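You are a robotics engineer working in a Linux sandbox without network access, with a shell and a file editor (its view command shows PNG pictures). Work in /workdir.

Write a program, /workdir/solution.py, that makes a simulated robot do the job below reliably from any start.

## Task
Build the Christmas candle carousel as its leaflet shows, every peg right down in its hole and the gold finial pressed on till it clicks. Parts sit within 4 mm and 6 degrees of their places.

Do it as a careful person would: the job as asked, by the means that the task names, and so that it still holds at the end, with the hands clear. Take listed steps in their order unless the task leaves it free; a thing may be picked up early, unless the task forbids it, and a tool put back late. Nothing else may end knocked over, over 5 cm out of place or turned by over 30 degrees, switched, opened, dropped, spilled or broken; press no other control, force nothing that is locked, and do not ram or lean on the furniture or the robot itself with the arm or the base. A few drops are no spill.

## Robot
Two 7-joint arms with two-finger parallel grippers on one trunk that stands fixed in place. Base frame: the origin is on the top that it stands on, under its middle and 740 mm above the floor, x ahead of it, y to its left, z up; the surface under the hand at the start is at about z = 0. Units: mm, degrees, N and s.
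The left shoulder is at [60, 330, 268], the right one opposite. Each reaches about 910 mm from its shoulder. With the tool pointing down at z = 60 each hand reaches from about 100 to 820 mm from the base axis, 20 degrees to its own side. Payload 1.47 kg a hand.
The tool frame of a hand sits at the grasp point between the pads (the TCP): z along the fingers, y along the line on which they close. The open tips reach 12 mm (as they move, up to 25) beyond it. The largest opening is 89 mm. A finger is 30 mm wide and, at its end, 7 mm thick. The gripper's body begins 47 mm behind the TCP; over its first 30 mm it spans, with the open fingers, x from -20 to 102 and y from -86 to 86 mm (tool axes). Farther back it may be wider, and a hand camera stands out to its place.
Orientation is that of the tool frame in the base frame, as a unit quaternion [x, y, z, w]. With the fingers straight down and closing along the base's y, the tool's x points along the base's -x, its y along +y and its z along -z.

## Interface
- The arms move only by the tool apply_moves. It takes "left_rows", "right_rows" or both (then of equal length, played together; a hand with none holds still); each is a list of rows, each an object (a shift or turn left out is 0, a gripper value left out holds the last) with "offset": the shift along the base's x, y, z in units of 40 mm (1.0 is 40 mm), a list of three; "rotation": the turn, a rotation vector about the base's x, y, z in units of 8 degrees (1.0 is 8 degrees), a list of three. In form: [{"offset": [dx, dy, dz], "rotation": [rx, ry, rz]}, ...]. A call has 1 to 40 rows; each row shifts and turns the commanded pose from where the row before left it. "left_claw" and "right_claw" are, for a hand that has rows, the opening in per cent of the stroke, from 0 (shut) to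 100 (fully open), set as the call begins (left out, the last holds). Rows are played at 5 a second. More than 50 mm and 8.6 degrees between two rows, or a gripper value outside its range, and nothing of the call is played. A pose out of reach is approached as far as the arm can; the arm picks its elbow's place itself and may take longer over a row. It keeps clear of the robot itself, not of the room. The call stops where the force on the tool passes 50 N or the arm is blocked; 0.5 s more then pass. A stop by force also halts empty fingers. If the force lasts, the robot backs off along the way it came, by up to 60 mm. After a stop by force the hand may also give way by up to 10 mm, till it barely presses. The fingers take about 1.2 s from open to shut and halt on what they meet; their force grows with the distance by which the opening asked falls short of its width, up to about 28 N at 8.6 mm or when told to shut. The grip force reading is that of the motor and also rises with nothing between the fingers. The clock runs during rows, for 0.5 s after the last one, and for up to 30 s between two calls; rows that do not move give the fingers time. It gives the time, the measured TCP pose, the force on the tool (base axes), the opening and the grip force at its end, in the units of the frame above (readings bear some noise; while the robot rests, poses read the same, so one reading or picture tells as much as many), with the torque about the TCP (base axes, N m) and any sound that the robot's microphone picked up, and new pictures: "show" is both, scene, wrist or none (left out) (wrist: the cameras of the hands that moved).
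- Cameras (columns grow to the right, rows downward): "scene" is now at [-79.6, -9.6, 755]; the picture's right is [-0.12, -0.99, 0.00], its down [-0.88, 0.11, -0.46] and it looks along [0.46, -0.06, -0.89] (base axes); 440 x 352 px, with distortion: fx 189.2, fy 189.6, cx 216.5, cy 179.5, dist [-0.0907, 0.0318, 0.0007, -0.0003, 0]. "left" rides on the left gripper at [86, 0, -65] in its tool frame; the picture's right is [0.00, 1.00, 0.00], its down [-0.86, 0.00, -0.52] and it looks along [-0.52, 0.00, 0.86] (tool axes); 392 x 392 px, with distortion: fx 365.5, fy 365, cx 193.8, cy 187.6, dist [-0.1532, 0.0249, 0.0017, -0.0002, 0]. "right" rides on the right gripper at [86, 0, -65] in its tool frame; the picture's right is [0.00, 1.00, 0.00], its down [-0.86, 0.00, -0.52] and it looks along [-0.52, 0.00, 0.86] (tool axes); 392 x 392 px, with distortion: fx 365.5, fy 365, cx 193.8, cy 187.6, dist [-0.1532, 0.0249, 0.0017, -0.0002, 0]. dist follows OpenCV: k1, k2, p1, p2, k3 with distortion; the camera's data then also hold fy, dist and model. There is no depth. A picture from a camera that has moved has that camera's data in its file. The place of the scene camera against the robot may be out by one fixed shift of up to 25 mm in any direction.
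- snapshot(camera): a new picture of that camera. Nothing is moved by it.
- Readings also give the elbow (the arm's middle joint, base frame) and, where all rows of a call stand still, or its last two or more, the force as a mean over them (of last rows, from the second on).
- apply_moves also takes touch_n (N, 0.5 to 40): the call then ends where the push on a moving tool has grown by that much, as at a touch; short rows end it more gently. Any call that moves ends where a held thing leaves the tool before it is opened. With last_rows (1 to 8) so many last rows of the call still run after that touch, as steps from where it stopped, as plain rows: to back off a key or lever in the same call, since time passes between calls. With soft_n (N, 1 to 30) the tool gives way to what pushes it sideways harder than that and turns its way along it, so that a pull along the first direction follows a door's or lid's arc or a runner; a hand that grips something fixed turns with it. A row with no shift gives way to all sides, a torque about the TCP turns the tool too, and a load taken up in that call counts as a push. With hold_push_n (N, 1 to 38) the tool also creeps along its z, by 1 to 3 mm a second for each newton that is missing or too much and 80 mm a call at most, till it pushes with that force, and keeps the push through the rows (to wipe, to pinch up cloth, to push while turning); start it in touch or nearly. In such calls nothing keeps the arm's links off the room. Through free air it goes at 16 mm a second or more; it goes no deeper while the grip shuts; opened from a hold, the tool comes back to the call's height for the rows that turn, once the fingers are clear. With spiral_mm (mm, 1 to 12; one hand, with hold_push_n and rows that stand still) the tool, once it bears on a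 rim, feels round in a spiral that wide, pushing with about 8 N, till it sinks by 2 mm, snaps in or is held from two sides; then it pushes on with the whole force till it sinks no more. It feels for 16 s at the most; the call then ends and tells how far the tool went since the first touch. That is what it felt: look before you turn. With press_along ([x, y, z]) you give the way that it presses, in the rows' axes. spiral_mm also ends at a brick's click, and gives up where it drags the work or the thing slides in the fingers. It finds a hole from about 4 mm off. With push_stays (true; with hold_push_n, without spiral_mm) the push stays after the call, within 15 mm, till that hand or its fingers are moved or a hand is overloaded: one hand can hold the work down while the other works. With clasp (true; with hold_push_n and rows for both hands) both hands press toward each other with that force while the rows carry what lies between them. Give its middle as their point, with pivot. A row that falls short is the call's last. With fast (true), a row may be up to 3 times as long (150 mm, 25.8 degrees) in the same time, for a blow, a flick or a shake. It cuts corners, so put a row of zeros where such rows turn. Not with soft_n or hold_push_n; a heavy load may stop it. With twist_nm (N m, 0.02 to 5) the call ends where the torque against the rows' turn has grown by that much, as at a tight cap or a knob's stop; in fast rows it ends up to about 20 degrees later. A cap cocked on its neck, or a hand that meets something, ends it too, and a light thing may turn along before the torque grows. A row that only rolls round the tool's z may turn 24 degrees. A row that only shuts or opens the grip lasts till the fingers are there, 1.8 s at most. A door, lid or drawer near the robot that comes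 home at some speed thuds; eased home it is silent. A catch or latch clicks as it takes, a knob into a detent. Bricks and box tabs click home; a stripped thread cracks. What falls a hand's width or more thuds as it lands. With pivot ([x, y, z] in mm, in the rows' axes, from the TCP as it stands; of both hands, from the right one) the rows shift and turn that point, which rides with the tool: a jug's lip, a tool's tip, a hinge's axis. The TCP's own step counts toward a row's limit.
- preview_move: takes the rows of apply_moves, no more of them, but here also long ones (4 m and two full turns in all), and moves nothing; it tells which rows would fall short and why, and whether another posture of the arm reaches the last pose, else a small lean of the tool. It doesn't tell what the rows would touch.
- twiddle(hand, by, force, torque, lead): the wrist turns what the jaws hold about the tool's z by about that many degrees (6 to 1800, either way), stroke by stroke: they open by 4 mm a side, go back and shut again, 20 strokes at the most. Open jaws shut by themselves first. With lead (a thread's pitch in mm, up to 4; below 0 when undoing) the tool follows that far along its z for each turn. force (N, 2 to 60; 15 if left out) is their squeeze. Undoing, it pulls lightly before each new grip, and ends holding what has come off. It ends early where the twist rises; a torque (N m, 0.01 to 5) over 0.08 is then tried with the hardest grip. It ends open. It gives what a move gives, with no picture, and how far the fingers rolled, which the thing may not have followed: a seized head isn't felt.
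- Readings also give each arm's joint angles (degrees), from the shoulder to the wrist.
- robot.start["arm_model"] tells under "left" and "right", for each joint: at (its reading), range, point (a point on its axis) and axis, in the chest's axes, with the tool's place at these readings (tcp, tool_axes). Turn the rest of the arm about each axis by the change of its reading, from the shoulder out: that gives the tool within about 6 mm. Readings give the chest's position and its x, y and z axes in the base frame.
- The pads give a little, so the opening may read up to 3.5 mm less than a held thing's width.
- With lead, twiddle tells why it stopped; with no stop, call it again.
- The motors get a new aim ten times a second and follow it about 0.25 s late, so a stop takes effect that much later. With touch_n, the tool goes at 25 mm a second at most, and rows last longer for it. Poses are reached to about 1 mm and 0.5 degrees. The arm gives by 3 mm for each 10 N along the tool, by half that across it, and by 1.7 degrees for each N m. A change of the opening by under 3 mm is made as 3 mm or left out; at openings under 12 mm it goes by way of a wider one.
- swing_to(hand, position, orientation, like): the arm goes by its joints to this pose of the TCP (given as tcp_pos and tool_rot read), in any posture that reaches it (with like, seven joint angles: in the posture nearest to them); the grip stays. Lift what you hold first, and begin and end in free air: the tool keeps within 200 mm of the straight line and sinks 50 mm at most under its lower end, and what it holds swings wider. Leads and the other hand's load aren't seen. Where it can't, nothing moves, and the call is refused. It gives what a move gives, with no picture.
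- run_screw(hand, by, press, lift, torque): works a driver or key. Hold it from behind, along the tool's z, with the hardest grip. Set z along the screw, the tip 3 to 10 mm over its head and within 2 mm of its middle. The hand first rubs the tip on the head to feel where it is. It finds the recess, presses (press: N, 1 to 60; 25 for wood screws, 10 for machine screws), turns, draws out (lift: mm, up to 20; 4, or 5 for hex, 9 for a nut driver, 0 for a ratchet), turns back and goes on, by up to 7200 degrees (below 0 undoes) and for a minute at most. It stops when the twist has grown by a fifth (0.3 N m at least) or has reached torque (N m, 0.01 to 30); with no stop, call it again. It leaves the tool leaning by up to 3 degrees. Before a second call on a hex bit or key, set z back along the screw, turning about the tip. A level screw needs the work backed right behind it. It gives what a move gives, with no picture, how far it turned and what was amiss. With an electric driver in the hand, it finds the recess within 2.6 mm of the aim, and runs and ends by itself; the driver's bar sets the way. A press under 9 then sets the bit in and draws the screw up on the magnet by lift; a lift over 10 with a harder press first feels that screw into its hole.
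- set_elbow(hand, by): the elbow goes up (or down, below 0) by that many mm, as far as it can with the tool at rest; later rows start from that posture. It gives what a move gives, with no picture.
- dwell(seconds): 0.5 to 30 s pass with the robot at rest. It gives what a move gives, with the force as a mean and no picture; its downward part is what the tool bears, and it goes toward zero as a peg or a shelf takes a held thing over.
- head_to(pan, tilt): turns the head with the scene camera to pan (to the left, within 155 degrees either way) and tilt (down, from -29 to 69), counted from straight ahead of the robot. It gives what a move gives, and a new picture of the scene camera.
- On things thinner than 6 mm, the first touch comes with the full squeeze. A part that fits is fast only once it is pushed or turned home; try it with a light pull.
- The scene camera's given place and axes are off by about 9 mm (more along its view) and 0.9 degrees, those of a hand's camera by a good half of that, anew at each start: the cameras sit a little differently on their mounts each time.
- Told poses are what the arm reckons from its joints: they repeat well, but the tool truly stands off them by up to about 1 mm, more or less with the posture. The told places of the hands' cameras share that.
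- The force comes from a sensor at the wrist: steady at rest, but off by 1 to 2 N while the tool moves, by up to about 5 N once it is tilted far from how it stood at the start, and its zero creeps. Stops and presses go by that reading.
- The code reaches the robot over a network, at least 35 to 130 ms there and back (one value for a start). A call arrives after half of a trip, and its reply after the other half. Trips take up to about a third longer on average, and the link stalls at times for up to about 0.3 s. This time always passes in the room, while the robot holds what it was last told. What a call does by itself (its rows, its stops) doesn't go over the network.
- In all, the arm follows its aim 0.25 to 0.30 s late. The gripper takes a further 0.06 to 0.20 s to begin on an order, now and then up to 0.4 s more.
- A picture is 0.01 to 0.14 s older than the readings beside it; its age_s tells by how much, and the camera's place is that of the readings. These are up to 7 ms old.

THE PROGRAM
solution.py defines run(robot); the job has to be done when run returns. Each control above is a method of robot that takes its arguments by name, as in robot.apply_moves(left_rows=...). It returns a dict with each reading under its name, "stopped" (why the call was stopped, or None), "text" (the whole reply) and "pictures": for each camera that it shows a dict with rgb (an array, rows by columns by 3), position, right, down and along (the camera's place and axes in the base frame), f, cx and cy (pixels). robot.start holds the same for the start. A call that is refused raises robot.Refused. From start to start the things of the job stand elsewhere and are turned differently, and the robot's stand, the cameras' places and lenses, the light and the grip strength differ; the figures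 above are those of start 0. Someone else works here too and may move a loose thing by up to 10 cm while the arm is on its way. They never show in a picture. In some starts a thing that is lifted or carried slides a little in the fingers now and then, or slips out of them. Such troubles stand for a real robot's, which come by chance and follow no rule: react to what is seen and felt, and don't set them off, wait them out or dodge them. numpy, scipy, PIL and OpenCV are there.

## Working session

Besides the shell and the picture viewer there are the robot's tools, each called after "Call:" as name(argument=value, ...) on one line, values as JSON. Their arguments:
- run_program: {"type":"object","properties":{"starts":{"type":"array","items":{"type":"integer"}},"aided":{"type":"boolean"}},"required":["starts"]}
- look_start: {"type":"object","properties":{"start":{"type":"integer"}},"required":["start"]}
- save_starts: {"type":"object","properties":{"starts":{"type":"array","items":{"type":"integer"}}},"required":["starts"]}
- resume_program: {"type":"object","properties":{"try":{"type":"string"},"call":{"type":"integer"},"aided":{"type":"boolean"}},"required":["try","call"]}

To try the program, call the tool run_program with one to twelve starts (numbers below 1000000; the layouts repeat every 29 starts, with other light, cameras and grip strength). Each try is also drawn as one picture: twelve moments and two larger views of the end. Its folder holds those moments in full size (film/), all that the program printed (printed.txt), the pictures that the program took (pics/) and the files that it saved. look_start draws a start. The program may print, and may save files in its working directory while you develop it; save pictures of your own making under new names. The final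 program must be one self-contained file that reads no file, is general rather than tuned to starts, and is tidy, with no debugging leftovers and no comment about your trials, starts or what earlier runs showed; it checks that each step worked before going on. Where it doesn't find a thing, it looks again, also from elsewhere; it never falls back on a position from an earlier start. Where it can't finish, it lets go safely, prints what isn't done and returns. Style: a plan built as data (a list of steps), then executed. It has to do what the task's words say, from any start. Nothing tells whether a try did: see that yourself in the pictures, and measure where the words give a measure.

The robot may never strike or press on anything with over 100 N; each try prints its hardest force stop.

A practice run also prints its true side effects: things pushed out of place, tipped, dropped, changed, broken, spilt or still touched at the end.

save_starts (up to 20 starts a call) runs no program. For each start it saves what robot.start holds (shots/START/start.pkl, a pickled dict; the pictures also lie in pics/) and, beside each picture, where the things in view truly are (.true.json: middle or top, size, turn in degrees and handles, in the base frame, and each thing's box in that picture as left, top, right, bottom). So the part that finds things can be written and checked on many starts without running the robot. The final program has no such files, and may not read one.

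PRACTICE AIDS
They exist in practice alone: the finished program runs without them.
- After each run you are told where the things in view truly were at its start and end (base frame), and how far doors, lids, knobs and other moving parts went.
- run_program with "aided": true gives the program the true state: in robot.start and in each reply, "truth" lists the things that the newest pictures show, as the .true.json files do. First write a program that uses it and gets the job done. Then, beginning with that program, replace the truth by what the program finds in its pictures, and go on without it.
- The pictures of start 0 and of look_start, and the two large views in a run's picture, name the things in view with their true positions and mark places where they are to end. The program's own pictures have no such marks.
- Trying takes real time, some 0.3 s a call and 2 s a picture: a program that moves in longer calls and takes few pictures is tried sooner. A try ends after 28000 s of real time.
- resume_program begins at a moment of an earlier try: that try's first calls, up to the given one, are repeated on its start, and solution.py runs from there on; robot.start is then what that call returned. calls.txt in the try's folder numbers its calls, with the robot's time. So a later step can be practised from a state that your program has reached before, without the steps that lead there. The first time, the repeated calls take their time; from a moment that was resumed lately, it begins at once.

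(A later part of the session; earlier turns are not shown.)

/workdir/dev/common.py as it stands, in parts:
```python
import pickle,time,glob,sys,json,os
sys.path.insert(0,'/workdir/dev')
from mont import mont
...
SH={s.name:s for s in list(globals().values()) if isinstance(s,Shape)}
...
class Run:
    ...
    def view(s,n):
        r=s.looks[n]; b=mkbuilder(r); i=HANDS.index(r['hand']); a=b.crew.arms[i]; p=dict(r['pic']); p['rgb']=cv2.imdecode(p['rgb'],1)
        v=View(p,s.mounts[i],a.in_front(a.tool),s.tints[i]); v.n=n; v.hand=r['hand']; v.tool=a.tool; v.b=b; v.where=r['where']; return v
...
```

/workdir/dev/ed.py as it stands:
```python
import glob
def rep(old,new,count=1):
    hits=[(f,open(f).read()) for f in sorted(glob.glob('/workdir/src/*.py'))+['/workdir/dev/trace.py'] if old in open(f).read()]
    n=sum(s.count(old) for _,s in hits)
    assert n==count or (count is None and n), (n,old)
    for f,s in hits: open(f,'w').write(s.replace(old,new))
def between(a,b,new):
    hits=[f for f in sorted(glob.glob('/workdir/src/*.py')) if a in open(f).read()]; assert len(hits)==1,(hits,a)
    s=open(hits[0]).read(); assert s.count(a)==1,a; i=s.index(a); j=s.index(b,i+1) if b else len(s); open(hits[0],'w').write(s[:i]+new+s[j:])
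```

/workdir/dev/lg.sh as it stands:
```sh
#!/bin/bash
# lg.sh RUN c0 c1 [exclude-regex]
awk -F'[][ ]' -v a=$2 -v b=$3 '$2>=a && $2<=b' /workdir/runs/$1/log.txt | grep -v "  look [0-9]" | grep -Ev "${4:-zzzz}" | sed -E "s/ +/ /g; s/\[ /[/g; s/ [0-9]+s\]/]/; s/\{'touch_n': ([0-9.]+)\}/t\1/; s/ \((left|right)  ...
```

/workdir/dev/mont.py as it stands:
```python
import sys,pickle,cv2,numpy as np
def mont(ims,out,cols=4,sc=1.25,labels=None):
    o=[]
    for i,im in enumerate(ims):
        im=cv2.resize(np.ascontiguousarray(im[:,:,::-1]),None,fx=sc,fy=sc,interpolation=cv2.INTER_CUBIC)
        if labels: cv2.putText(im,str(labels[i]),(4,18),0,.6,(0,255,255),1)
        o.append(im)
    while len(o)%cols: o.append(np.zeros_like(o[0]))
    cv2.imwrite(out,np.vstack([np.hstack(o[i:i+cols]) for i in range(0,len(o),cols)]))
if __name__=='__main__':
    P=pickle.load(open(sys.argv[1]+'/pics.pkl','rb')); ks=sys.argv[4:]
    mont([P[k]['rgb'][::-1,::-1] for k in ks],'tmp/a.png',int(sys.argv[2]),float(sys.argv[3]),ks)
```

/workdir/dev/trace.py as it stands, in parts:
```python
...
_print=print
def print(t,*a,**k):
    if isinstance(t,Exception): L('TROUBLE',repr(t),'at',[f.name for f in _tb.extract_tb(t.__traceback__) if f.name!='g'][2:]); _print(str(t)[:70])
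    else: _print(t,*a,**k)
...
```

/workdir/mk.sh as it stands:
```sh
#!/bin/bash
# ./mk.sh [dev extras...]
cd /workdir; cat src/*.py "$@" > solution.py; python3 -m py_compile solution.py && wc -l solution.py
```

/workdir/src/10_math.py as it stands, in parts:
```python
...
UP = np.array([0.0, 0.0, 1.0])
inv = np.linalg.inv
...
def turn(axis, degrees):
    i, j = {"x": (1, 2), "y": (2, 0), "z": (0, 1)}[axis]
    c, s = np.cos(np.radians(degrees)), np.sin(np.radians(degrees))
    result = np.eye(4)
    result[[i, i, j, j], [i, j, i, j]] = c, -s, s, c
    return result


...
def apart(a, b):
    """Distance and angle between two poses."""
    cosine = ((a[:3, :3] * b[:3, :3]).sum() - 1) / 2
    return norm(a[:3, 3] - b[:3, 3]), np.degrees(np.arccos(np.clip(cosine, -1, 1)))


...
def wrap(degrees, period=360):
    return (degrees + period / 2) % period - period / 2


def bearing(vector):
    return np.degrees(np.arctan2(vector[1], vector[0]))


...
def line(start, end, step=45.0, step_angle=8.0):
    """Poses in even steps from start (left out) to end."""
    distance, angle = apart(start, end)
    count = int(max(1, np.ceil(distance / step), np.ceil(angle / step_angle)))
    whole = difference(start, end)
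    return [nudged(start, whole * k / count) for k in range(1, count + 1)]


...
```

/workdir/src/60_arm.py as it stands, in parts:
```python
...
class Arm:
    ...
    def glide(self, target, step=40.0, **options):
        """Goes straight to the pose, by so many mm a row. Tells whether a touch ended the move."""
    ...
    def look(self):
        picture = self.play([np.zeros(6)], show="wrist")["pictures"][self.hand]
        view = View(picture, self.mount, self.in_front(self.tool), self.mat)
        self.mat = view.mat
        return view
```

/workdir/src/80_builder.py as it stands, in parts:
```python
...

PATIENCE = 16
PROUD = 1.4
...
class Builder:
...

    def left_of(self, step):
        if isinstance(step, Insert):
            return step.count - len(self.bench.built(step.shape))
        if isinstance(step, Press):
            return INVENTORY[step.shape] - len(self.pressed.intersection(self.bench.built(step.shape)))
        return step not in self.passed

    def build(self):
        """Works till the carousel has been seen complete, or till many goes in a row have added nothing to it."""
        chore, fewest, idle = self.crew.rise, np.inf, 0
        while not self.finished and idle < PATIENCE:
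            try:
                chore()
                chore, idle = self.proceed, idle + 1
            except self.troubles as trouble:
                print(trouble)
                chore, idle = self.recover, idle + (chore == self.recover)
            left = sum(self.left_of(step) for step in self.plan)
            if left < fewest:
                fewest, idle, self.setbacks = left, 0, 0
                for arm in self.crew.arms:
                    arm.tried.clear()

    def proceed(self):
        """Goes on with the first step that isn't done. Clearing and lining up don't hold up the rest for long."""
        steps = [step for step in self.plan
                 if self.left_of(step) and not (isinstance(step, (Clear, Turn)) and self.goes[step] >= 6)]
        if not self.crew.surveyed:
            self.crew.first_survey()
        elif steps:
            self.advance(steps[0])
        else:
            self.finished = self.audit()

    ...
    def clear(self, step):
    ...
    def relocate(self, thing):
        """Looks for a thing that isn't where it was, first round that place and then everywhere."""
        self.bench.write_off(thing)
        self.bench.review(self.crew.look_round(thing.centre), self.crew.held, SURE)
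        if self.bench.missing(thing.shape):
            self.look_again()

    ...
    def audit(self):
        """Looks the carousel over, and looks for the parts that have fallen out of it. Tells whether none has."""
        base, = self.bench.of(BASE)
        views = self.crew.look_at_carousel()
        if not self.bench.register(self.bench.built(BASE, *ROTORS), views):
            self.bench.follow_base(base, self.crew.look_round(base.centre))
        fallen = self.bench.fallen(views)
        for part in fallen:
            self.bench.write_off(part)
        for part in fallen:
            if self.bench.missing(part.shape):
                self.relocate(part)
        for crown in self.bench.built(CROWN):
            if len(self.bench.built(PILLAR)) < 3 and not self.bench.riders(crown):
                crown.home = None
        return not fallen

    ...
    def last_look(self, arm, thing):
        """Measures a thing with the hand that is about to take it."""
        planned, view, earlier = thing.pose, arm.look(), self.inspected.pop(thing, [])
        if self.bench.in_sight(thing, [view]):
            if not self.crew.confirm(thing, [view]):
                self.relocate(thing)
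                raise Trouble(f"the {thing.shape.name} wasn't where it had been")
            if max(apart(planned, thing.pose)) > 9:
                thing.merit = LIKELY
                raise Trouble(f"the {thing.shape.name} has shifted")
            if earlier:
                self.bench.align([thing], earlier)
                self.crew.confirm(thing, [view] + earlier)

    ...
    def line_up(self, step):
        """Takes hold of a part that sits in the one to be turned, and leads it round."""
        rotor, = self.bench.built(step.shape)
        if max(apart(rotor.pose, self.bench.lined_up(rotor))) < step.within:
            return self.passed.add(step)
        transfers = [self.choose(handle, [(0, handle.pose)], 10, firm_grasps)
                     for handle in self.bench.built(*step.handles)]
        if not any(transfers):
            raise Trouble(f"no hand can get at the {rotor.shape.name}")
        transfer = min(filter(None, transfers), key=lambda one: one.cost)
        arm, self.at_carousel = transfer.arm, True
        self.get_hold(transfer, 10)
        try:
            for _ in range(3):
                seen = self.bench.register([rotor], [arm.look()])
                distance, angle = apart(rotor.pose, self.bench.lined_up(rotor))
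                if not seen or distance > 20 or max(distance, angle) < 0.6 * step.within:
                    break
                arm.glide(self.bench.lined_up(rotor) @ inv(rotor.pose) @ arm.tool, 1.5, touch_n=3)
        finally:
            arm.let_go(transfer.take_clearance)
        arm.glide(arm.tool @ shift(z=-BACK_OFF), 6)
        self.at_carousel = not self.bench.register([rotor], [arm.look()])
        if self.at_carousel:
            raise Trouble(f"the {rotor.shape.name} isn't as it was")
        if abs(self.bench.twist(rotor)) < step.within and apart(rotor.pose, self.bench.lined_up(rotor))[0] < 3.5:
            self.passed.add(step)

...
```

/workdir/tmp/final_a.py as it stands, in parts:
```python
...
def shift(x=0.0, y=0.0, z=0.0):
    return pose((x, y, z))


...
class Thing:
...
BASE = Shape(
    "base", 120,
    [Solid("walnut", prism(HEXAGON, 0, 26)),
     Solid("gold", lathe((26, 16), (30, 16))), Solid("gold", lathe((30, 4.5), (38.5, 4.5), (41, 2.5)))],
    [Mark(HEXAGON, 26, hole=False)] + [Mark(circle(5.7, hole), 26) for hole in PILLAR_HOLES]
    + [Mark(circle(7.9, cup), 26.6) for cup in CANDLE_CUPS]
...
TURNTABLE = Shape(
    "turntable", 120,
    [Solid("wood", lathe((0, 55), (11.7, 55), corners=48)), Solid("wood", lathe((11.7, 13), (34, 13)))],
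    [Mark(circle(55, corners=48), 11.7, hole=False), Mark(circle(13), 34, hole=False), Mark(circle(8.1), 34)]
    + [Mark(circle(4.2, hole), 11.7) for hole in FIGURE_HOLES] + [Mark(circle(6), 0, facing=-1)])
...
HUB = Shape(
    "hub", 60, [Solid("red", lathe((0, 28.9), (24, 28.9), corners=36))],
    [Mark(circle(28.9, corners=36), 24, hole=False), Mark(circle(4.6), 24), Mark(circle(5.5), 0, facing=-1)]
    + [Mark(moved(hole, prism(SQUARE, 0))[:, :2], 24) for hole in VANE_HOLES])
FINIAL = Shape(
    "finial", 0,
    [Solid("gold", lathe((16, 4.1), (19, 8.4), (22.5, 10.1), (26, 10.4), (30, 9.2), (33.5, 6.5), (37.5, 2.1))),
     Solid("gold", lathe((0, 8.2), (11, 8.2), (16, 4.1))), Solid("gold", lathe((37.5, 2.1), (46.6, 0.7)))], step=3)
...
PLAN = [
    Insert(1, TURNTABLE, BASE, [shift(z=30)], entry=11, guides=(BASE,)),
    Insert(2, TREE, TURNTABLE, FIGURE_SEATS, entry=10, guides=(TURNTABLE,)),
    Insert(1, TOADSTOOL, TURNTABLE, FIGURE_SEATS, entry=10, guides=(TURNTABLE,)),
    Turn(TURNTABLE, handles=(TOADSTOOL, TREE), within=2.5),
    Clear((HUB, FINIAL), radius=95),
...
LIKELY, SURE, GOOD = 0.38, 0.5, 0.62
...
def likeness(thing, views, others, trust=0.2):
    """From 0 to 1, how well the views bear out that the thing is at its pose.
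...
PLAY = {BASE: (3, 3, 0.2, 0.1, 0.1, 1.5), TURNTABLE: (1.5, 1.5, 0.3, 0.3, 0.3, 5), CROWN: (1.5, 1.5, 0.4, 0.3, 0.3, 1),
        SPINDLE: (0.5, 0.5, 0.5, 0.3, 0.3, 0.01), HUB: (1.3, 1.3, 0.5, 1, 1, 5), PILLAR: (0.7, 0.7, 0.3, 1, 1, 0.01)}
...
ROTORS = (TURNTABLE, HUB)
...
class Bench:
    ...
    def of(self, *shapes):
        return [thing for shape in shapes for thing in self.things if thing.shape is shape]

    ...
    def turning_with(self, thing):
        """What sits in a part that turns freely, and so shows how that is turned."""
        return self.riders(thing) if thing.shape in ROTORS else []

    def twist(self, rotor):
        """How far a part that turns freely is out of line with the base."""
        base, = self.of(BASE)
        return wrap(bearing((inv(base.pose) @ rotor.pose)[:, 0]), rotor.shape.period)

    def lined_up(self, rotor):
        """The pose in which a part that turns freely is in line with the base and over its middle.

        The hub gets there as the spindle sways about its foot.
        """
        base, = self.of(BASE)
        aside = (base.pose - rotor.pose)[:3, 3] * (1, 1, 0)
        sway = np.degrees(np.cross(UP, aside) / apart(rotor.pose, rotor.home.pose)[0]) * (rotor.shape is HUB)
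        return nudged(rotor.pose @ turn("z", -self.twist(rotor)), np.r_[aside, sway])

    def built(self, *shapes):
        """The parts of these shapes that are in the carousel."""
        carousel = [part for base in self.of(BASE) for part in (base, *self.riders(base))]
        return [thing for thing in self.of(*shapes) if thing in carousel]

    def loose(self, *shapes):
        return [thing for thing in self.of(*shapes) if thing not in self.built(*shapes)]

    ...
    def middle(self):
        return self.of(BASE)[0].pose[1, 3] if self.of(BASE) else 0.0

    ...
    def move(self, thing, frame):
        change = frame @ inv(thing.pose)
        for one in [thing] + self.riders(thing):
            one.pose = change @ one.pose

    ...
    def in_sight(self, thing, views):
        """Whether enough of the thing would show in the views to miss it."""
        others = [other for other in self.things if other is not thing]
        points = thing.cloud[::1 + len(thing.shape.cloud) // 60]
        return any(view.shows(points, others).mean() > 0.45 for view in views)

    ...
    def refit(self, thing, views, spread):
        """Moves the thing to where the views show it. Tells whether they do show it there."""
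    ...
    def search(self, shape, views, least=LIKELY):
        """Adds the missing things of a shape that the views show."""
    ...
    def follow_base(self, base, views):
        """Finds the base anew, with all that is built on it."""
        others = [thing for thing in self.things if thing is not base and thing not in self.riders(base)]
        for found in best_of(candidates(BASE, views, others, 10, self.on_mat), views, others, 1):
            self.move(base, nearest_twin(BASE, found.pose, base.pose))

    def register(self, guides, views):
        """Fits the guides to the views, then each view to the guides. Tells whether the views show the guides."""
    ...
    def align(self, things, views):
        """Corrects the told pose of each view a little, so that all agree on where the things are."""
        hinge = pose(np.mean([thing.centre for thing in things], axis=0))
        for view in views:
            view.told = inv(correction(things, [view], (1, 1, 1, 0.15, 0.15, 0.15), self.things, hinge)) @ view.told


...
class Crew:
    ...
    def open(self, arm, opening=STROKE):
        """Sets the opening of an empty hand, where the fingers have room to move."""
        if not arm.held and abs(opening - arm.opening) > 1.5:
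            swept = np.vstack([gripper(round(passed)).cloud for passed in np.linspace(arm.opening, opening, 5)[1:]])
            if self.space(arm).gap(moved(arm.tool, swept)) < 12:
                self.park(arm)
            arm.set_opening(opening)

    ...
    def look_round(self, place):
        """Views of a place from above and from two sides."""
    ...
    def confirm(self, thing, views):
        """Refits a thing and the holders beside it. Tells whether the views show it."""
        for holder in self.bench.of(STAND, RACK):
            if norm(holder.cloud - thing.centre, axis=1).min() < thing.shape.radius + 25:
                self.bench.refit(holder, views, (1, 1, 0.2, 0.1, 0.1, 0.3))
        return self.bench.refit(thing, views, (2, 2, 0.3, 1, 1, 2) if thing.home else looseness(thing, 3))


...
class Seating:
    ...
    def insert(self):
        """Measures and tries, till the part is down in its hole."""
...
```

```bash
cd /workdir && sed -n 80,276p src/40_bench.py
```

```text
        carousel = [part for base in self.of(BASE) for part in (base, *self.riders(base))]
        return [thing for thing in self.of(*shapes) if thing in carousel]

    def loose(self, *shapes):
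        return [thing for thing in self.of(*shapes) if thing not in self.built(*shapes)]

    def strays(self):
        """The parts that lie loose on the carousel."""
        base, = self.of(BASE)
        return [thing for thing in self.loose(*PARTS)
                if norm((thing.centre - base.centre)[:2]) < 100 and thing.centre[2] > base.deck]

    def neighbours(self, thing):
        """The loose parts that are near enough to be in a hand's way, the nearest first."""
        distances = {other: norm((other.cloud - thing.centre)[:, :2], axis=1).min()
                     for other in self.loose(*PARTS) if other is not thing and other.home not in self.of(STAND)}
        return sorted((other for other in distances if distances[other] < 130), key=distances.get)

    def free_seats(self, step):
        parent, = self.built(step.parent)
        taken = [inv(parent.pose) @ thing.pose for thing in self.things if thing.home is parent]
        return [seat for seat in step.seats if all(apart(seat, other)[0] > 9 for other in taken)]

    @property
    def middle(self):
        return self.of(BASE)[0].pose[1, 3] if self.of(BASE) else 0.0

    def on_mat(self, points):
        return (np.abs(np.asarray(points)[..., :2] - (320, self.middle + 30)) < (380, 590)).all(-1)

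    @property
    def obstacles(self):
        fences = [shift(720 if self.of(LEAFLET) else 520), shift(300, self.middle - 640) @ turn("z", -90)]
        return self.things + self.fixtures + [Thing(BEYOND, fence) for fence in fences]

    @property
    def reserved(self):
        """The room that the whole carousel will take."""
        return [Thing(envelope(125), base.pose) for base in self.of(BASE)]

    def move(self, thing, frame):
        change = frame @ inv(thing.pose)
        for one in [thing] + self.riders(thing):
            one.pose = change @ one.pose

    def forget(self, thing):
        gone = [thing] + self.riders(thing)
        self.things = [one for one in self.things if one not in gone]

    def write_off(self, thing):
        """Forgets a fallen thing, but for the place that it fell from. It is then looked for in odd places too."""
        self.dropped.update({one.shape: one.centre for one in [thing] + self.riders(thing)})
        self.forget(thing)

    def in_sight(self, thing, views):
        """Whether enough of the thing would show in the views to miss it."""
        others = [other for other in self.things if other is not thing]
        points = thing.cloud[::1 + len(thing.shape.cloud) // 60]
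        return any(view.shows(points, others).mean() > 0.45 for view in views)

    def best_fit(self, thing, views, spread):
        """A copy of the thing, fitted to the views: as it would sit or lie by itself, or else within wider spreads."""
        spread, guesses = np.array(spread, float), []
        load = [Thing(one.shape, inv(thing.pose) @ in_its_hole(one)) for one in self.turning_with(thing)]
        others = [other for other in self.things if other not in (thing, *self.turning_with(thing))]
        if thing.home:
            tries, askew = [(in_its_hole(thing), [spread])], False
        else:
            heights = [0.0] + [top.deck for top in self.of(RACK, STAND, BASE, TURNTABLE) if top is not thing]
            tries = [(at_rest(thing, heights), [np.minimum(spread, (99, 99, 0.5, 1.5, 1.5, 99))]),
                     (thing.pose, [spread])]
            askew = max(apart(nearest_twin(thing.shape, tries[0][0], thing.pose), thing.pose)) > 5
            if askew and thing.merit > GOOD:
                tries.reverse()

        def group(frame):
            return [Thing(thing.shape, frame)] + [Thing(one.shape, frame @ one.pose) for one in load]

        for frame, spreads in tries + [(thing.pose, [2.5 * spread, spread])]:
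            hinge = frame if thing.home else pose(thing.centre)
            for allowed in spreads + [0.4 * spreads[-1]]:
                frame = correction(group(frame), views, allowed, others, hinge) @ frame
                frame = frame if thing.home else slid_along(Thing(thing.shape, frame), views, others)
            guess, *carried = group(nearest_twin(thing.shape, frame, thing.pose))
            guess.merit = likeness(guess, views, others + carried, 0.7) - 0.04 * bool(guesses)
            guesses.append(guess)
            if max(one.merit for one in guesses) > GOOD and len(guesses) > askew:
                break
        return max(guesses, key=lambda one: one.merit)

    def refit(self, thing, views, spread):
        """Moves the thing to where the views show it. Tells whether they do show it there."""
        guess = self.best_fit(thing, views, spread)
        if guess.merit > LIKELY:
            self.move(thing, guess.pose)
            thing.merit = guess.merit
            for one in self.turning_with(thing):
                one.pose = in_its_hole(one)
        return guess.merit > LIKELY

    def find_top_side(self, vane, views):
        """From afar, a vane looks alike either way up. Takes it to lie the way that these close views bear out."""
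        guesses = []
        for _ in range(2):
            guesses.append(self.best_fit(vane, views, looseness(vane, 3)))
            vane.pose = vane.pose @ shift(z=16) @ turn("x", 180)
        if guesses[1].merit > max(guesses[0].merit, SURE):
            vane.pose = guesses[1].pose

    def find_attitude(self, thing, views):
        """Takes a loose thing to lean or lie in whatever way these close views bear out clearly better than its own."""
        others = [other for other in self.things if other is not thing]
        guesses = tumbled(thing.shape, views, others,
                          lambda at: norm(at - thing.centre, axis=-1) < thing.shape.radius + 15)
        for guess in best_of(guesses, views, others, 1):
            if guess.merit > max(SURE, likeness(thing, views, others) + 0.06):
                thing.pose, thing.merit = guess.pose, guess.merit

    def fallen(self, views):
        """The parts of the carousel that the views should show in their seats, and don't."""
        base, = self.of(BASE)
        return [part for part in self.riders(base)
                if self.in_sight(part, views) and likeness(part, views, self.things, 0.7) < LIKELY
                and self.best_fit(part, views, ANY_PLAY).merit < LIKELY]

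    def nested(self, shape, views):
        """Fitted guesses at things of a shape that stand in a hole that is made for them."""
        parents = self.built(*(step.parent for step in INSERTS if step.shape is shape))
        stores = self.of(*STORED.get(shape, ())[:1])
        guesses = [Thing(shape, hole, holder) for holder in parents + stores for hole in holes_for(shape, holder)]
        for guess in guesses:
            guess.pose = fitted(guess, views, (1, 1, 0.5, 1, 1, 2), self.things, guess.pose)
        return [guess for guess in guesses if guess.home in stores or likeness(guess, views, self.things) > GOOD]

    def search(self, shape, views, least=LIKELY):
        """Adds the missing things of a shape that the views show."""
        count, found = self.missing(shape), []
        if count and shape in (STAND, RACK):
            found = holder_with_contents(shape, views, self.things, self.on_mat)
        elif count and shape is LEAFLET:
            found = best_of(leaflet_guesses(views, self.things), views, self.things, 1)
        elif count:
            dropped = shape in self.dropped
            supports = self.of(RACK, STAND, BASE, TURNTABLE, CROWN) if dropped else self.of(RACK) * (shape is VANE)
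            guesses = candidates(shape, views, self.things, 6 + 5 * count + 10 * dropped, self.on_mat, supports)
            guesses += self.nested(shape, views)
            if dropped and views:
                guesses += tumbled(shape, views, self.things, self.on_mat)
            found = best_of(guesses, views, self.things, count)
        self.things += [thing for thing in found if thing.merit > least]
        for pillar in found if shape is PILLAR and shape in self.dropped else ():
            # Both ends look alike; a pillar that has toppled has its foot towards the place that it fell from.
            if pillar.lying and (pillar.centre - self.dropped[shape])[:2] @ pillar.pose[:2, 2] < 0:
                pillar.pose = pillar.pose @ shift(z=141.3) @ DOWN

    def review(self, views, held=(), least=LIKELY):
        """Drops the things that the views should show and don't, and looks for all that are missing."""
        for thing in [one for one in self.things if one.home is None and one not in held]:
            if self.in_sight(thing, views) and self.best_fit(thing, views, 0.5 * looseness(thing, 4)).merit < LIKELY:
                if thing.shape is BASE:
                    self.follow_base(thing, views)
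                else:
                    self.forget(thing)
        for shape in INVENTORY:
            doubtful = [one for one in self.of(shape) if one.merit < SURE and one.home is None and one not in held]
            if doubtful and shape in PARTS:
                self.outbid(doubtful, shape, views)
            self.search(shape, views, least)

    def outbid(self, doubtful, shape, views):
        """Lets things of the shape that the views show clearly take the place of those that are in doubt."""
        for thing in doubtful:
            self.forget(thing)
        self.search(shape, views, GOOD)
        unmatched = [thing for thing in doubtful if not any(overlapping(thing, other) for other in self.of(shape))]
        self.things += unmatched[:self.missing(shape)]

    def follow_base(self, base, views):
        """Finds the base anew, with all that is built on it."""
        others = [thing for thing in self.things if thing is not base and thing not in self.riders(base)]
        for found in best_of(candidates(BASE, views, others, 10, self.on_mat), views, others, 1):
            self.move(base, nearest_twin(BASE, found.pose, base.pose))

    def register(self, guides, views):
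        """Fits the guides to the views, then each view to the guides. Tells whether the views show the guides."""
        for _ in range(2):
            seen = [self.refit(guide, views, PLAY[guide.shape]) for guide in guides]
            self.align(guides, views)
            if any(seen):
                return True
        return False

    def align(self, things, views):
        """Corrects the told pose of each view a little, so that all agree on where the things are."""
        hinge = pose(np.mean([thing.centre for thing in things], axis=0))
        for view in views:
            view.told = inv(correction(things, [view], (1, 1, 1, 0.15, 0.15, 0.15), self.things, hinge)) @ view.told
```

```bash
cd /workdir && grep -n "LIKELY, \|GOOD =" src/*.py | head -3; sed -n '/^def likeness/,/^def [a-z_]*(/p' src/3*.py; sed -n '/^def correction/,/^def fitted/p' src/3*.py; sed -n '/^def nudged/,/^def /p;/^def nearest_twin/,/^$/p' src/*.py
```

```text
src/35_finding.py:11:LIKELY, SURE, GOOD = 0.38, 0.5, 0.62
def likeness(thing, views, others, trust=0.2):
    """From 0 to 1, how well the views bear out that the thing is at its pose.

    Its outline may lie on edges or on the border of its colour. Edges round a wrong colour count by the trust.
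    """
    others = [other for other in others if other is not thing]
    body = thing.shape.solids[0]
    core = moved(thing.pose, body.centre + np.vstack([(body.points - body.centre) * share for share in (0.4, 0.75)]))
    total = weight = 0.0
    for view in views:
        edges = Edges(view, thing, others, thing.pose, np.zeros(6), 5)
        if edges.count >= 8:
            member, shown = coloured(view, body.colour), core[view.shows(core, others)]
            colour = sampled(member, view.pixels(shown)[None]).mean() if len(shown) else 0.5
            inside, outside = sampled(member, [edges.pixels - 2 * edges.normals, edges.pixels + 2 * edges.normals])
            merit = max(edges.support * min(1.0, trust + 1.2 * colour), 0.8 * np.mean(inside * (1 - outside)))
            total, weight = total + edges.count * merit, weight + edges.count
    return total / max(weight, 20)


def levelled(thing):
def correction(things, views, spread, others, hinge):
    """The common motion that lays the outlines of the things best on the pictures' edges.

    The spread tells how far they may shift along and turn about the axes of the hinge.
    """
    others = [other for other in others if other not in things]
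    spread, total, result = np.array(spread, float), np.zeros(7), np.eye(4)
    stiffness = np.diag(1 / np.r_[spread, 0.3] ** 2)
    for share, width in ((1.0, 2.0), (0.0, 1.5), (0.0, 1.0)):
        pivot = hinge @ shift(*total[:3])
        group = [Thing(thing.shape, result @ thing.pose) for thing in things]
        seen = [Edges(view, one, others + [rest for rest in group if rest is not one], pivot, share * spread, 4 * width)
                for view in views for one in group]
        seen = [edges for edges in seen if edges.count >= 8]
        if not seen:
            break
        change = np.r_[likeliest(seen, spread) if share else np.zeros(6), total[6]]
        total[6] = 0
        for _ in range(4):
            left, right = stiffness.copy(), -stiffness @ total
            for edges in seen:
                offset, agreement = edges.nearest(change, width)
                weighted = edges.slope.T * agreement * edges.weight / edges.slack ** 2
                left, right = left + weighted @ edges.slope, right + weighted @ offset
            change = np.linalg.solve(left, right)
        total += change
        result = pivot @ motion(change) @ inv(pivot) @ result
    return result


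def likeliest(seen, spread):
    """The change within the spread that gathers the most votes, by sampling ever nearer to the best ones."""
    best, chance = np.zeros((1, 6)), np.random.default_rng(0)
    for scatter in (1.0, 0.4, 0.2):
        tries = np.vstack([best, chance.choice(best, 400) + chance.normal(size=(400, 6)) * spread * scatter])
        votes = sum(edges.votes(tries, max(1.0, edges.reach * scatter / 10)) for edges in seen)
        best = tries[np.argsort(0.3 * ((tries / spread) ** 2).sum(1) - votes)[:8]]
    return best[0]


def fitted(thing, views, spread, others=(), hinge=None):
def nudged(frame, six):
    """The frame shifted, and turned about its own origin, in the axes that it is given in."""
    return pose(frame[:3, 3] + six[:3], motion(six)[:3, :3] @ frame[:3, :3])


# ---------------------------------------------------------------- shapes

def circle(radius, centre=(0, 0), corners=24):
def nearest_twin(shape, frame, reference):
    """Of the poses in which the shape looks the same, the one that is turned most like the reference."""
    relative = inv(frame) @ reference
    spin = bearing((relative[0, 0] + relative[1, 1], relative[1, 0] - relative[0, 1]))
    return frame @ turn("z", spin - wrap(spin, shape.period) if shape.period else spin)
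```

```bash
cd /workdir && for d in runs/036_* runs/033_* runs/026_*; do echo -n "${d#runs/}: "; awk '/=== advance/{on=/lining up the turntable/; if(on)printf " |"} on&&/twist turntable/{s=$5; if(s!=p)printf " %s",s; p=s} on&&/line_up\/glide.*touch_n/{printf " >"} on&&/shut_on\/set_opening/{printf " G"} on&&/let_go/{printf " R"}' $d/log.txt | cut -c1-130 | tr -d '\n'; echo -n "   HUB"; awk '/=== advance/{on=/lining up the hub/; if(on)printf " |"} on&&/twist hub/{s=$5; if(s!=p)printf " %s",s; p=s} on&&/line_up\/glide.*touch_n/{printf " >"} on&&/shut_on\/set_opening/{printf " G"} on&&/let_go/{printf " R"}' $d/log.txt | cut -c1-130 | tr -d '\n'; echo; done
```

```text
036_start22:  | 0.4   HUB | 1.8 G 2.0 > 0.4 R -0.1
036_start49:  | 0.1   HUB | -0.6 G -0.0 > R
036_start50:  | -0.1   HUB | 0.8 G 0.9 > 0.2 R 0.1
036_start51:  |   HUB | 1.5
036_start52:  | -0.4   HUB | -0.4
036_start53:  | -0.9   HUB | -0.9
036_start54:  | -0.1   HUB | 0.2
036_start55:  | -0.8   HUB | 2.4 G 1.9 > 0.4 R 0.5
036_start56:  | -1.2   HUB | 0.7
036_start57:  | -3.7 G -7.9 > -5.6 > -7.5 > R -11.7 | | 24.6 G 31.3 > 23.7 > 21.4 > R 28.3 |   HUB
033_start120:  | 0.2   HUB | 0.5
033_start307:  | -0.3   HUB | 3.2 G 3.3 > -0.0 R
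033_start323:  | -0.3   HUB | -0.5 G > -0.0 R
033_start327:  | -1.9   HUB | 0.2 G 0.3 > 0.4 R 0.2
033_start335:  | 1.6   HUB | -0.6 G 0.2 > -0.1 R
033_start366:  | -0.3   HUB | 2.3 G 2.0 > -0.1 R -0.2
033_start367:  | -1.3   HUB | 3.6 G 3.1 > -0.3 R -0.4
033_start386:  | -0.1   HUB | -0.3
033_start388:  | 1.8   HUB | 0.5 G > -0.4 R -0.3
033_start406:  | 1.5   HUB | 0.5
026_start116:  | -0.5   HUB | 0.9
026_start117:  | -1.4   HUB | 0.8 G 1.0 > 0.3 R
026_start118:  | -0.1   HUB | 2.5 G 3.5 > -0.1 R -0.2
026_start119:  | 1.3   HUB | 1.7 G 1.9 > -0.1 R
026_start120:  | 0.8   HUB
026_start121:  | 1.1   HUB | 1.6 G 1.3 > 0.1 R
026_start122:  | -0.5   HUB | -0.7
026_start123:  | 0.4   HUB | 2.6 G > 0.1 R -0.1
026_start124:  | 0.3   HUB | 0.3 G 0.5 > -0.1 R -0.0
026_start125:  | -2.8 G -2.6 > -1.0 R -1.3   HUB | 1.4
```

```bash
cd /workdir && cat > tmp/p31.py <<'E'
import sys; sys.path.insert(0,'/workdir/dev')
from ed import *
rep('''        """The pose in which a part that turns freely is in line with the base and over its middle.

        The hub gets there as the spindle sways about its foot.
        """
        base, = self.of(BASE)
        aside = (base.pose - rotor.pose)[:3, 3] * (1, 1, 0)
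        sway = np.degrees(np.cross(UP, aside) / apart(rotor.pose, rotor.home.pose)[0]) * (rotor.shape is HUB)
''','''        """The pose in which a part that turns freely is in line with the base.

        The hub is also brought over the base's middle, as the spindle sways about its foot.
        """
        base, = self.of(BASE)
        aside = (base.pose - rotor.pose)[:3, 3] * (1, 1, 0) * (rotor.shape is HUB)
        sway = np.degrees(np.cross(UP, aside) / apart(rotor.pose, rotor.home.pose)[0])
''')
rep('''    def fallen(self, views):
''','''    def find_turn(self, rotor, views):
        """Tells whether the views show what sits in a part clearly better with that turned, and takes it to be so."""
        riders = [one for one in self.turning_with(rotor) if one.shape is not FINIAL]
        others = [other for other in self.things if other not in riders]

        def merit(angle):
            turned = [Thing(one.shape, rotor.pose @ turn("z", angle) @ inv(rotor.pose) @ one.pose) for one in riders]
            return np.mean([likeness(one, views, others + turned, 0.7) for one in turned])

        if not riders or merit(0) > SURE:
            return False
        best = max(np.linspace(-0.5, 0.5, 41) * rotor.shape.period, key=merit)
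        clearly = merit(best) > max(LIKELY, merit(0) + 0.15)
        if clearly:
            self.move(rotor, rotor.pose @ turn("z", best))
        return clearly

    def fallen(self, views):
''')
rep('''            self.align(guides, views)
            if any(seen):
                return True
        return False
''','''            self.align(guides, views)
            if any(seen) and not any([self.find_turn(guide, views) for guide in guides]):
                break
        return any(seen)
''')
rep('''                arm.glide(self.bench.lined_up(rotor) @ inv(rotor.pose) @ arm.tool, 1.5, touch_n=3)
''','''                hold = inv(rotor.pose) @ arm.tool
                for frame in line(rotor.pose, self.bench.lined_up(rotor), 20, 10):
                    if arm.glide(frame @ hold, 1.5, touch_n=3):
                        break
                self.bench.move(rotor, arm.tool @ inv(hold))
''')
rep('''            if not self.crew.confirm(thing, [view]):
                self.relocate(thing)
''','''            if not self.crew.confirm(thing, [view]):
                if thing in self.bench.loose(thing.shape):
                    self.relocate(thing)
''')
between('''    def build(self):''','''    def proceed(self):''','''    def build(self):
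        """Works till the carousel has been seen complete, or many goes have added nothing since it was farthest on."""
        chore, fewest, idle = self.crew.rise, self.left, 0
        while not self.finished and idle < PATIENCE:
            before = self.left
            try:
                chore()
                chore, idle = self.proceed, idle + (self.left >= before)
            except self.troubles as trouble:
                print(trouble)
                chore, idle = self.recover, idle + (chore == self.recover)
            if self.left < fewest:
                fewest, idle, self.setbacks = self.left, 0, 0
                for arm in self.crew.arms:
                    arm.tried.clear()

''')
rep('''    def left_of(self, step):
''','''    @property
    def left(self):
        return sum(self.left_of(step) for step in self.plan)

    def left_of(self, step):
''')
rep("PATIENCE = 16","PATIENCE = 20")
E
python3 tmp/p31.py && grep -n "^def line" -A8 src/10_math.py && cat > dev/t63.py <<'E'
exec(open('/workdir/dev/common.py').read())
R=Run('036_start57')
for ns in ([53],[54],[55],[56],[57],[61,62,63],[123],[124],[125],[126],[127],[139,140,141]):
    vs=[R.view(n) for n in ns]; b=vs[-1].b.bench; t,=b.of(TURNTABLE); t0=time.time()
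    before=b.twist(t); ok=b.register([t],vs); base,=b.of(BASE)
    print(ns,ok,round(before,1),'->',round(b.twist(t),1),[round(likeness(r,vs,b.things,.7),2) for r in b.riders(t)],'hand says',round(wrap(bearing((inv(base.pose)@vs[0].tool)[:3,3])-30,120),1),round(time.time()-t0,1),'s')
E
python3 dev/t63.py
```

```text
90:def line(start, end, step=45.0, step_angle=8.0):
91-    """Poses in even steps from start (left out) to end."""
92-    distance, angle = apart(start, end)
93-    count = int(max(1, np.ceil(distance / step), np.ceil(angle / step_angle)))
94-    whole = difference(start, end)
95-    return [nudged(start, whole * k / count) for k in range(1, count + 1)]
96-
97-
98-def difference(start, end):
[53] True -3.7 -> -7.9 [np.float64(0.1), np.float64(0.79), np.float64(0.37)] hand says -8.0 0.7 s
[54] True -7.9 -> 7.4 [np.float64(0.44), np.float64(0.82), np.float64(0.19)] hand says 6.3 1.2 s
[55] True -5.6 -> 19.0 [np.float64(0.5), np.float64(0.82), np.float64(0.38)] hand says 18.4 0.8 s
[56] True -7.5 -> 32.3 [np.float64(0.65), np.float64(0.92), np.float64(0.88)] hand says 30.8 0.8 s
[57] True -11.7 -> 32.2 [np.float64(0.81), np.float64(0.92), np.float64(0.92)] hand says -5.5 0.8 s
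[61, 62, 63] True -11.7 -> 32.4 [np.float64(0.83), np.float64(0.84)] hand says -33.9 1.5 s
[123] True 24.6 -> 31.3 [np.float64(0.79), np.float64(0.86), np.float64(0.83)] hand says 27.4 0.2 s
[124] True 31.3 -> 14.2 [np.float64(0.72), np.float64(0.86), np.float64(0.83)] hand says 8.7 0.8 s
[125] True 23.7 -> -10.1 [np.float64(0.75), np.float64(0.89), np.float64(0.83)] hand says -15.1 0.9 s
[126] True 21.4 -> -9.5 [np.float64(0.88), np.float64(0.9), np.float64(0.83)] hand says -12.8 0.8 s
[127] True 28.3 -> -10.2 [np.float64(0.89), np.float64(0.94), np.float64(0.81)] hand says 28.4 0.8 s
[139, 140, 141] True 28.3 -> -9.6 [np.float64(0.82), np.float64(0.81)] hand says -31.2 1.6 s
```

```bash
cd /workdir && cat > dev/t64.py <<'E'
exec(open('/workdir/dev/common.py').read())
import re
for name in sys.argv[1:]:
    R=Run(name); n=hits=slow=0; tt=0
    sets=sorted({(m[1],tuple(eval(m[2]))) for l in open(R.dir+'/log.txt') if (m:=re.search(r'refit (turntable|hub) (\[[0-9, ]+\])',l))},key=lambda x:x[1])
    for nm,ns in sets:
        if ns[-1]+1 not in R.looks: continue
        vs=[R.view(k) for k in ns]; b=vs[-1].b.bench
        if not b.built(SH[nm]): continue
        t,=b.built(SH[nm])
        if not [r for r in b.riders(t) if r.shape is not FINIAL]: continue
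        b.refit(t,vs,PLAY[t.shape]); b.align([t],vs); before=b.twist(t)
        t0=time.time(); r=b.find_turn(t,vs); dt=time.time()-t0; tt+=dt; slow+=dt>0.3; n+=1
        if r: hits+=1; print('  ',nm,ns,before,b.twist(t),vs[-1].where)
    print(name,n,'switches',hits,'searches',slow,round(tt,1),'s',flush=True)
E
(python3 dev/t64.py 036_start22 036_start49 036_start50 036_start51 033_start120 033_start388 033_start335 033_start307 > tmp/o1.txt 2>&1 &
python3 dev/t64.py 036_start52 036_start53 036_start54 036_start55 036_start56 033_start327 033_start406 033_start323 > tmp/o2.txt 2>&1; wait); cat tmp/o1.txt tmp/o2.txt
```

```text
   turntable (32,) -0.4058037382933932 -45.405797409783226 approach/look
036_start22 26 switches 1 searches 0 2.2 s
036_start49 28 switches 0 searches 0 2.0 s
036_start50 26 switches 0 searches 0 2.0 s
036_start51 23 switches 0 searches 0 1.6 s
033_start120 23 switches 0 searches 0 1.7 s
   turntable (31,) 0.42832775301447157 42.42849817880719 approach/look
033_start388 26 switches 1 searches 0 2.0 s
033_start335 26 switches 0 searches 0 1.9 s
033_start307 27 switches 0 searches 0 2.1 s
036_start52 23 switches 0 searches 0 1.8 s
036_start53 23 switches 0 searches 0 1.7 s
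036_start54 23 switches 0 searches 0 1.7 s
036_start55 27 switches 0 searches 0 2.2 s
036_start56 24 switches 0 searches 1 2.2 s
033_start327 29 switches 0 searches 0 2.2 s
033_start406 24 switches 0 searches 0 2.0 s
033_start323 26 switches 0 searches 1 2.2 s
```

```bash
cd /workdir && for s in 22 50 55; do echo "== $s"; grep -E "TROUBLE" runs/036_start$s/log.txt | cut -c1-190; done; for s in 22 49 50 51 52 53 54 55 56; do echo -n "$s: adv $(grep -c '=== advance' runs/036_start$s/log.txt) relay $(grep -c 'relay.*-> (' runs/036_start$s/log.txt) make $(grep -c 'make-.*-> (' runs/036_start$s/log.txt) missing $(grep -c MISSING runs/036_start$s/log.txt) pushes $(grep -c "touch_n': 2.5}" runs/036_start$s/log.txt) sounds "; grep SOUND runs/036_start$s/log.txt | sed -E "s/.*heard': //" | cut -c1-40 | sort | uniq -c | tr '\n' ';' | sed -E 's/ +/ /g' | cut -c1-260; echo; done; cat dev/inject.py
```

```text
== 22
[363 693s] TROUBLE Trouble("the fingers didn't shut on the crown") at ['advance', 'add_part', 'fit_in', 'take', 'get_hold', 'shut_on']
== 50
[364 756s] TROUBLE Trouble('the crown slipped out of the right hand') at ['advance', 'add_part', 'fit_in', 'approach', 'go', 'travel', 'glide', '<genexpr>', 'play', 'call']
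[500 1070s] TROUBLE Trouble("the finial wasn't where it had been") at ['advance', 'add_part', 'fit_in', 'take', 'get_hold', 'last_look']
== 55
[666 1292s] TROUBLE Trouble('the right arm found no free way') at ['advance', 'add_part', 'fit_in', 'take', 'get_hold', 'go']
[760 1476s] TROUBLE Trouble("the vane wasn't where it had been") at ['advance', 'add_part', 'fit_in', 'take', 'get_hold', 'last_look']
22: adv 26 relay 0 make 0 missing 0 pushes 40 sounds  1 'snap'} press_home/press_on/press;

49: adv 26 relay 1 make 0 missing 0 pushes 40 sounds  1 'snap'} press_home/press_on/press;

50: adv 27 relay 0 make 0 missing 0 pushes 48 sounds  1 'snap'} press_home/press_on/press;

51: adv 25 relay 0 make 0 missing 0 pushes 40 sounds  1 'snap'} press_home/press_on/press;

52: adv 27 relay 2 make 0 missing 0 pushes 40 sounds  1 'snap'} press_home/press_on/press;

53: adv 26 relay 1 make 0 missing 0 pushes 40 sounds  1 'snap'} press_home/press_on/press;

54: adv 26 relay 1 make 1 missing 0 pushes 42 sounds  1 'snap'} press_home/press_on/press;

55: adv 30 relay 2 make 1 missing 0 pushes 50 sounds  1 'snap'} press_home/press_on/press;

56: adv 27 relay 1 make 0 missing 0 pushes 40 sounds  1 'snap'} press_home/press_on/press;


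# ---- dev fault injection: drops parts by opening the fingers, and forces presses on vanes
_rng=np.random.default_rng(); _todo={}
def _drop(arm):
    L('INJECT drop',arm.held.shape.name,_d(arm.held.pose)); h,arm.held=arm.held,None
    arm.set_opening(arm.opening+16); arm.held=h; arm.set_opening(0)
def _tk(b,r,c,t,lift):
    if c and _todo.get(t.thing.shape):
        _todo[t.thing.shape]-=1
        if not _todo[t.thing.shape]:
            arm=t.arm; sp=b.crew.space(arm); base=b.bench.of(BASE)[0]
            d=unit((base.centre-t.thing.centre)*(1,1,0))*_rng.choice([0,30,60,100])
            for up in (10,40,70,100):
                p=sp.followed(arm.joints,[shift(z=up)@arm.tool,shift(*d[:2],up)@arm.tool])
                if p is not None and sp.carries(p,6):
                    arm.glide(shift(z=up)@arm.tool); arm.glide(shift(*d[:2],0)@arm.tool); break
            _drop(arm)
_wrap(Builder,'take',lambda b,t,l:not t.arm.held,_tk)
def _pick(b,r,c,*a):
    for s in _rng.choice([PILLAR,PILLAR,CANDLE,SPINDLE,SPINDLE,VANE],1).tolist()+_rng.choice([TREE,TOADSTOOL,FINIAL,HUB,CROWN,TURNTABLE,VANE],1).tolist(): _todo[s]=int(_rng.integers(INVENTORY[s]))+1
    L('INJECT',{s.name:n for s,n in _todo.items()})
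_wrap(Builder,'__init__',after=_pick)
def _pr(b,s):
    global PROUD
    PROUD=-9 if _rng.random()<.1 else 1.4
_wrap(Builder,'seat',_pr)
```

```bash
cd /workdir && cat > tmp/p32.py <<'E'
import sys; sys.path.insert(0,'/workdir/dev')
from ed import *
rep('''            self.align(guides, views)
            if any(seen) and not any([self.find_turn(guide, views) for guide in guides]):
                break
        return any(seen)
''','''            self.align(guides, views)
            if any(seen):
                return True
        return False
''')
between('''    def find_turn(self, rotor, views):''','''    def fallen(self, views):''','''    def find_turn(self, rotor, views):
        """Fits a part that turns freely, however far its load has gone round. Tells whether the views show it."""
        riders = [one for one in self.turning_with(rotor) if one.shape is not FINIAL]
        others = [other for other in self.things if other not in riders]

        def merit(angle):
            turned = [Thing(one.shape, rotor.pose @ turn("z", angle) @ inv(rotor.pose) @ one.pose) for one in riders]
            return np.mean([likeness(one, views, others + turned, 0.7) for one in turned])

        seen = self.register([rotor], views)
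        if any(self.in_sight(one, views) for one in riders) and merit(0) < SURE:
            best = max(np.linspace(-0.5, 0.5, 41) * rotor.shape.period, key=merit)
            if merit(best) > max(LIKELY, merit(0) + 0.15):
                self.move(rotor, rotor.pose @ turn("z", best))
                seen = self.register([rotor], views)
        return seen

''')
rep("self.bench.register([rotor], [arm.look()])","self.bench.find_turn(rotor, [arm.look()])",2)
rep('''            self.bench.follow_base(base, self.crew.look_round(base.centre))
''','''            self.bench.follow_base(base, self.crew.look_round(base.centre))
        for rotor in {part.home for part in self.bench.fallen(views) if part.home.shape in ROTORS}:
            self.bench.find_turn(rotor, views)
''')
E
python3 tmp/p32.py && sed -i 's/b.register(\[t\],vs)/b.find_turn(t,vs)/; s/round(likeness(r,vs,b.things,.7),2)/round(float(likeness(r,vs,b.things,.7)),2)/' dev/t63.py && python3 dev/t63.py; W=170 dev/lg.sh 036_start22 350 378 "swing|travel"
```

```text
[53] True -3.7 -> -7.9 [0.1, 0.79, 0.37] hand says -8.0 0.7 s
[54] True -7.9 -> 7.4 [0.44, 0.82, 0.19] hand says 6.3 0.8 s
[55] True -5.6 -> -7.5 [0.23, 0.31, 0.2] hand says 18.4 0.2 s
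[56] True -7.5 -> 32.3 [0.65, 0.92, 0.88] hand says 30.8 0.8 s
[57] True -11.7 -> 32.2 [0.81, 0.92, 0.92] hand says -5.5 0.8 s
[61, 62, 63] True -11.7 -> 32.4 [0.83, 0.84] hand says -33.9 1.5 s
[123] True 24.6 -> 31.3 [0.79, 0.86, 0.83] hand says 27.4 0.2 s
[124] True 31.3 -> 14.2 [0.72, 0.86, 0.83] hand says 8.7 0.9 s
[125] True 23.7 -> -10.1 [0.75, 0.89, 0.83] hand says -15.1 0.9 s
[126] True 21.4 -> -9.5 [0.88, 0.9, 0.83] hand says -12.8 0.7 s
[127] True 28.3 -> -10.2 [0.89, 0.94, 0.81] hand says 28.4 0.8 s
[139, 140, 141] True 28.3 -> -9.6 [0.82, 0.81] hand says -31.2 1.6 s
[350] . seat/looks_right/look/look l [323.7 -68. 142.4] F [-0.7 -0.5 -0.2] w 88.8 {'show': 'wrist'} 
[350] refit base [77, 78] 0.72 d [0.2 0.2 0. -0. -0. 0.2] -> [300.4 -164.4 -0.2 158.5 0.1 0. ]
[350] refit candle [77, 78] 0.85 d [-0.4 0. 0.3 -0.1 0.3 -0. ] -> [214.9 -177. 11.2 158.5 -0.1 0.3]
[350] SEATED candle [0.4, 0.1, 0.3, 0.2, -0.2, 0.0] 0.85
[350] === advance setting 1 x crown on the base real 1116 cpu 160 mem 271
[350] choose crown [407.3 -585.4 -0.3 -3.6 0.1 0.2] firm-direct 0.2 s -> ('right', 'cost', 0.4, 'grasp', [0.0, -0.0, 37.3, -0.0, 0.0, 180.0], 'take', [176.4, -0.1, -0.2],
[352] . take/get_hold/open/set_opening r [226.5 -162.3 142.8] F [-0.2 -0.1 0.2] w 47.5 {'right_claw': 53.93258426966292} 
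[357] . take/get_hold/last_look/look r [407.7 -584.9 101.8] F [-0.1 -0.1 0.3] w 47.5 {'show': 'wrist'} 
[357] refit crown [79] 0.85 d [-0. -0.8 -0.1 -0.1 -0.1 0.2] -> [407.3 -586.2 -0.4 -3.4 -0. 0.1]
[358] . take/get_hold/shut_on/glide r [407. -587. 91.8] F [0. 0.1 0.3] w 47.5 
[359] . take/get_hold/shut_on/glide r [407.2 -585.7 48.5] F [0.1 0.1 0.1] w 47.5 t4 
[360] . take/get_hold/shut_on/glide r [407. -585.6 36.8] F [-0.2 0.2 0. ] w 47.5 t3 
[361] . take/get_hold/shut_on/set_opening r [407. -585.6 36.8] F [-0.2 0. 0.3] w 0.0 {'right_claw': 0.0} 
[362] . take/get_hold/shut_on/set_opening r [407. -585.6 36.7] F [-0.3 0.2 0. ] w 47.5 {'right_claw': 53.37078651685393} 
[363] . take/get_hold/shut_on/glide r [407.6 -587.1 101.6] F [0. -0.4 -0.2] w 47.5 
[363] TROUBLE Trouble("the fingers didn't shut on the crown") at ['advance', 'add_part', 'fit_in', 'take', 'get_hold', 'shut_on']
[363] === advance setting 1 x crown on the base real 1136 cpu 162 mem 271
[364] . make_sure_of/inspect/open/set_opening r [407.7 -587.1 101.5] F [0.3 0.1 -0.3] w 88.8 {'right_claw': 100.0} 
[366] . make_sure_of/inspect/close_view/view_from/look r [408. -572.2 148.7] F [-0.3 -0.1 -0.1] w 88.8 {'show': 'wrist'} 
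[368] . make_sure_of/inspect/close_view/view_from/look r [408.6 -503.2 133.4] F [0. -0.1 -0.1] w 88.8 {'show': 'wrist'} 
[368] refit crown [80, 81] False d [0. 0. 0. -0. 0. 0.] -> [407.3 -586.2 -0.4 -3.4 -0. 0.1]
[368] refit stand [80, 81] 0.86 d [-1.1 0.4 0.1 -0. -0. 0.1] -> [354.3 -359.1 0. 0.3 -0. -0. ]
[368] refit crown [80, 81] 0.84 d [0. 0. 0. -0. -0. -0.] -> [400.3 -522. -0.2 -5.5 0.2 0.1]
[368] choose crown [400.3 -522. -0.2 -5.5 0.2 0.1] firm-direct 0.2 s -> ('right', 'cost', 0.3, 'grasp', [0.0, -0.0, 37.3, -15.0, 0.0, 180.0], 'take', [159.5, -0.2, -0.1],
[369] . take/get_hold/open/set_opening r [408.6 -503.1 133.4] F [-0.2 -0.2 -0.1] w 47.5 {'right_claw': 53.93258426966292} 
[371] . take/get_hold/last_look/look r [400.9 -522.4 102.3] F [0.3 0.2 0. ] w 47.5 {'show': 'wrist'} 
[371] refit stand [82] 0.79 d [-0. -0.6 -0. 0. 0. -0.1] -> [354.3 -359.7 -0. 0.2 0. -0. ]
[371] refit crown [82] 0.84 d [0.2 -0.4 -0.2 -0. -0.3 -0.2] -> [400.5 -522.4 -0.4 -5.7 -0.1 0.1]
[371] refit stand [82, 80, 81] 0.84 d [0.5 -0. 0.1 -0. -0. 0.1] -> [354.8 -359.8 0.1 0.3 -0. -0.1]
[371] refit crown [82, 80, 81] 0.85 d [-0. 0. -0. -0. 0.1 0. ] -> [400.5 -522.4 -0.4 -5.6 -0. 0.1]
[372] . take/get_hold/shut_on/glide r [399.9 -522.2 91.5] F [0. -0.1 0.3] w 47.5 
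[373] . take/get_hold/shut_on/glide r [400.6 -522.2 49.5] F [0.3 -0.3 0.5] w 47.5 t4 
[374] . take/get_hold/shut_on/glide r [401.4 -522.5 36.7] F [-0.1 0.1 0.2] w 47.5 t3 
[375] . take/get_hold/shut_on/set_opening r [401.1 -523.1 36.6] F [-0.6 0.1 0.8] w 30.0 {'right_claw': 0.0} 
[376] . take/glide r [401.5 -522.7 56.6] F [-0.1 0.1 -1. ] w 30.0 
[377] . take/glide r [401.3 -522.5 86.6] F [0.1 0.2 -1.1] w 30.0 
```

```bash
cd /workdir && python3 - <<'E'
import sys; sys.path.insert(0,'/workdir/dev')
from ed import *
rep("if any(self.in_sight(one, views) for one in riders) and merit(0) < SURE:","if riders and merit(0) < SURE:")
E
cat > dev/twist.py <<'E'


# ---- dev: first four steps only, with the turntable set askew
_rng=np.random.default_rng(); _a=float(_rng.choice([-1,1])*_rng.choice([4,4,5,6,8,15,30,45]))
PLAN[0].seats=[shift(z=30)@turn('z',_a)]; del PLAN[4:]
_print('askew',_a)
E
./mk.sh dev/trace.py dev/twist.py
```

```text
3095 solution.py
```

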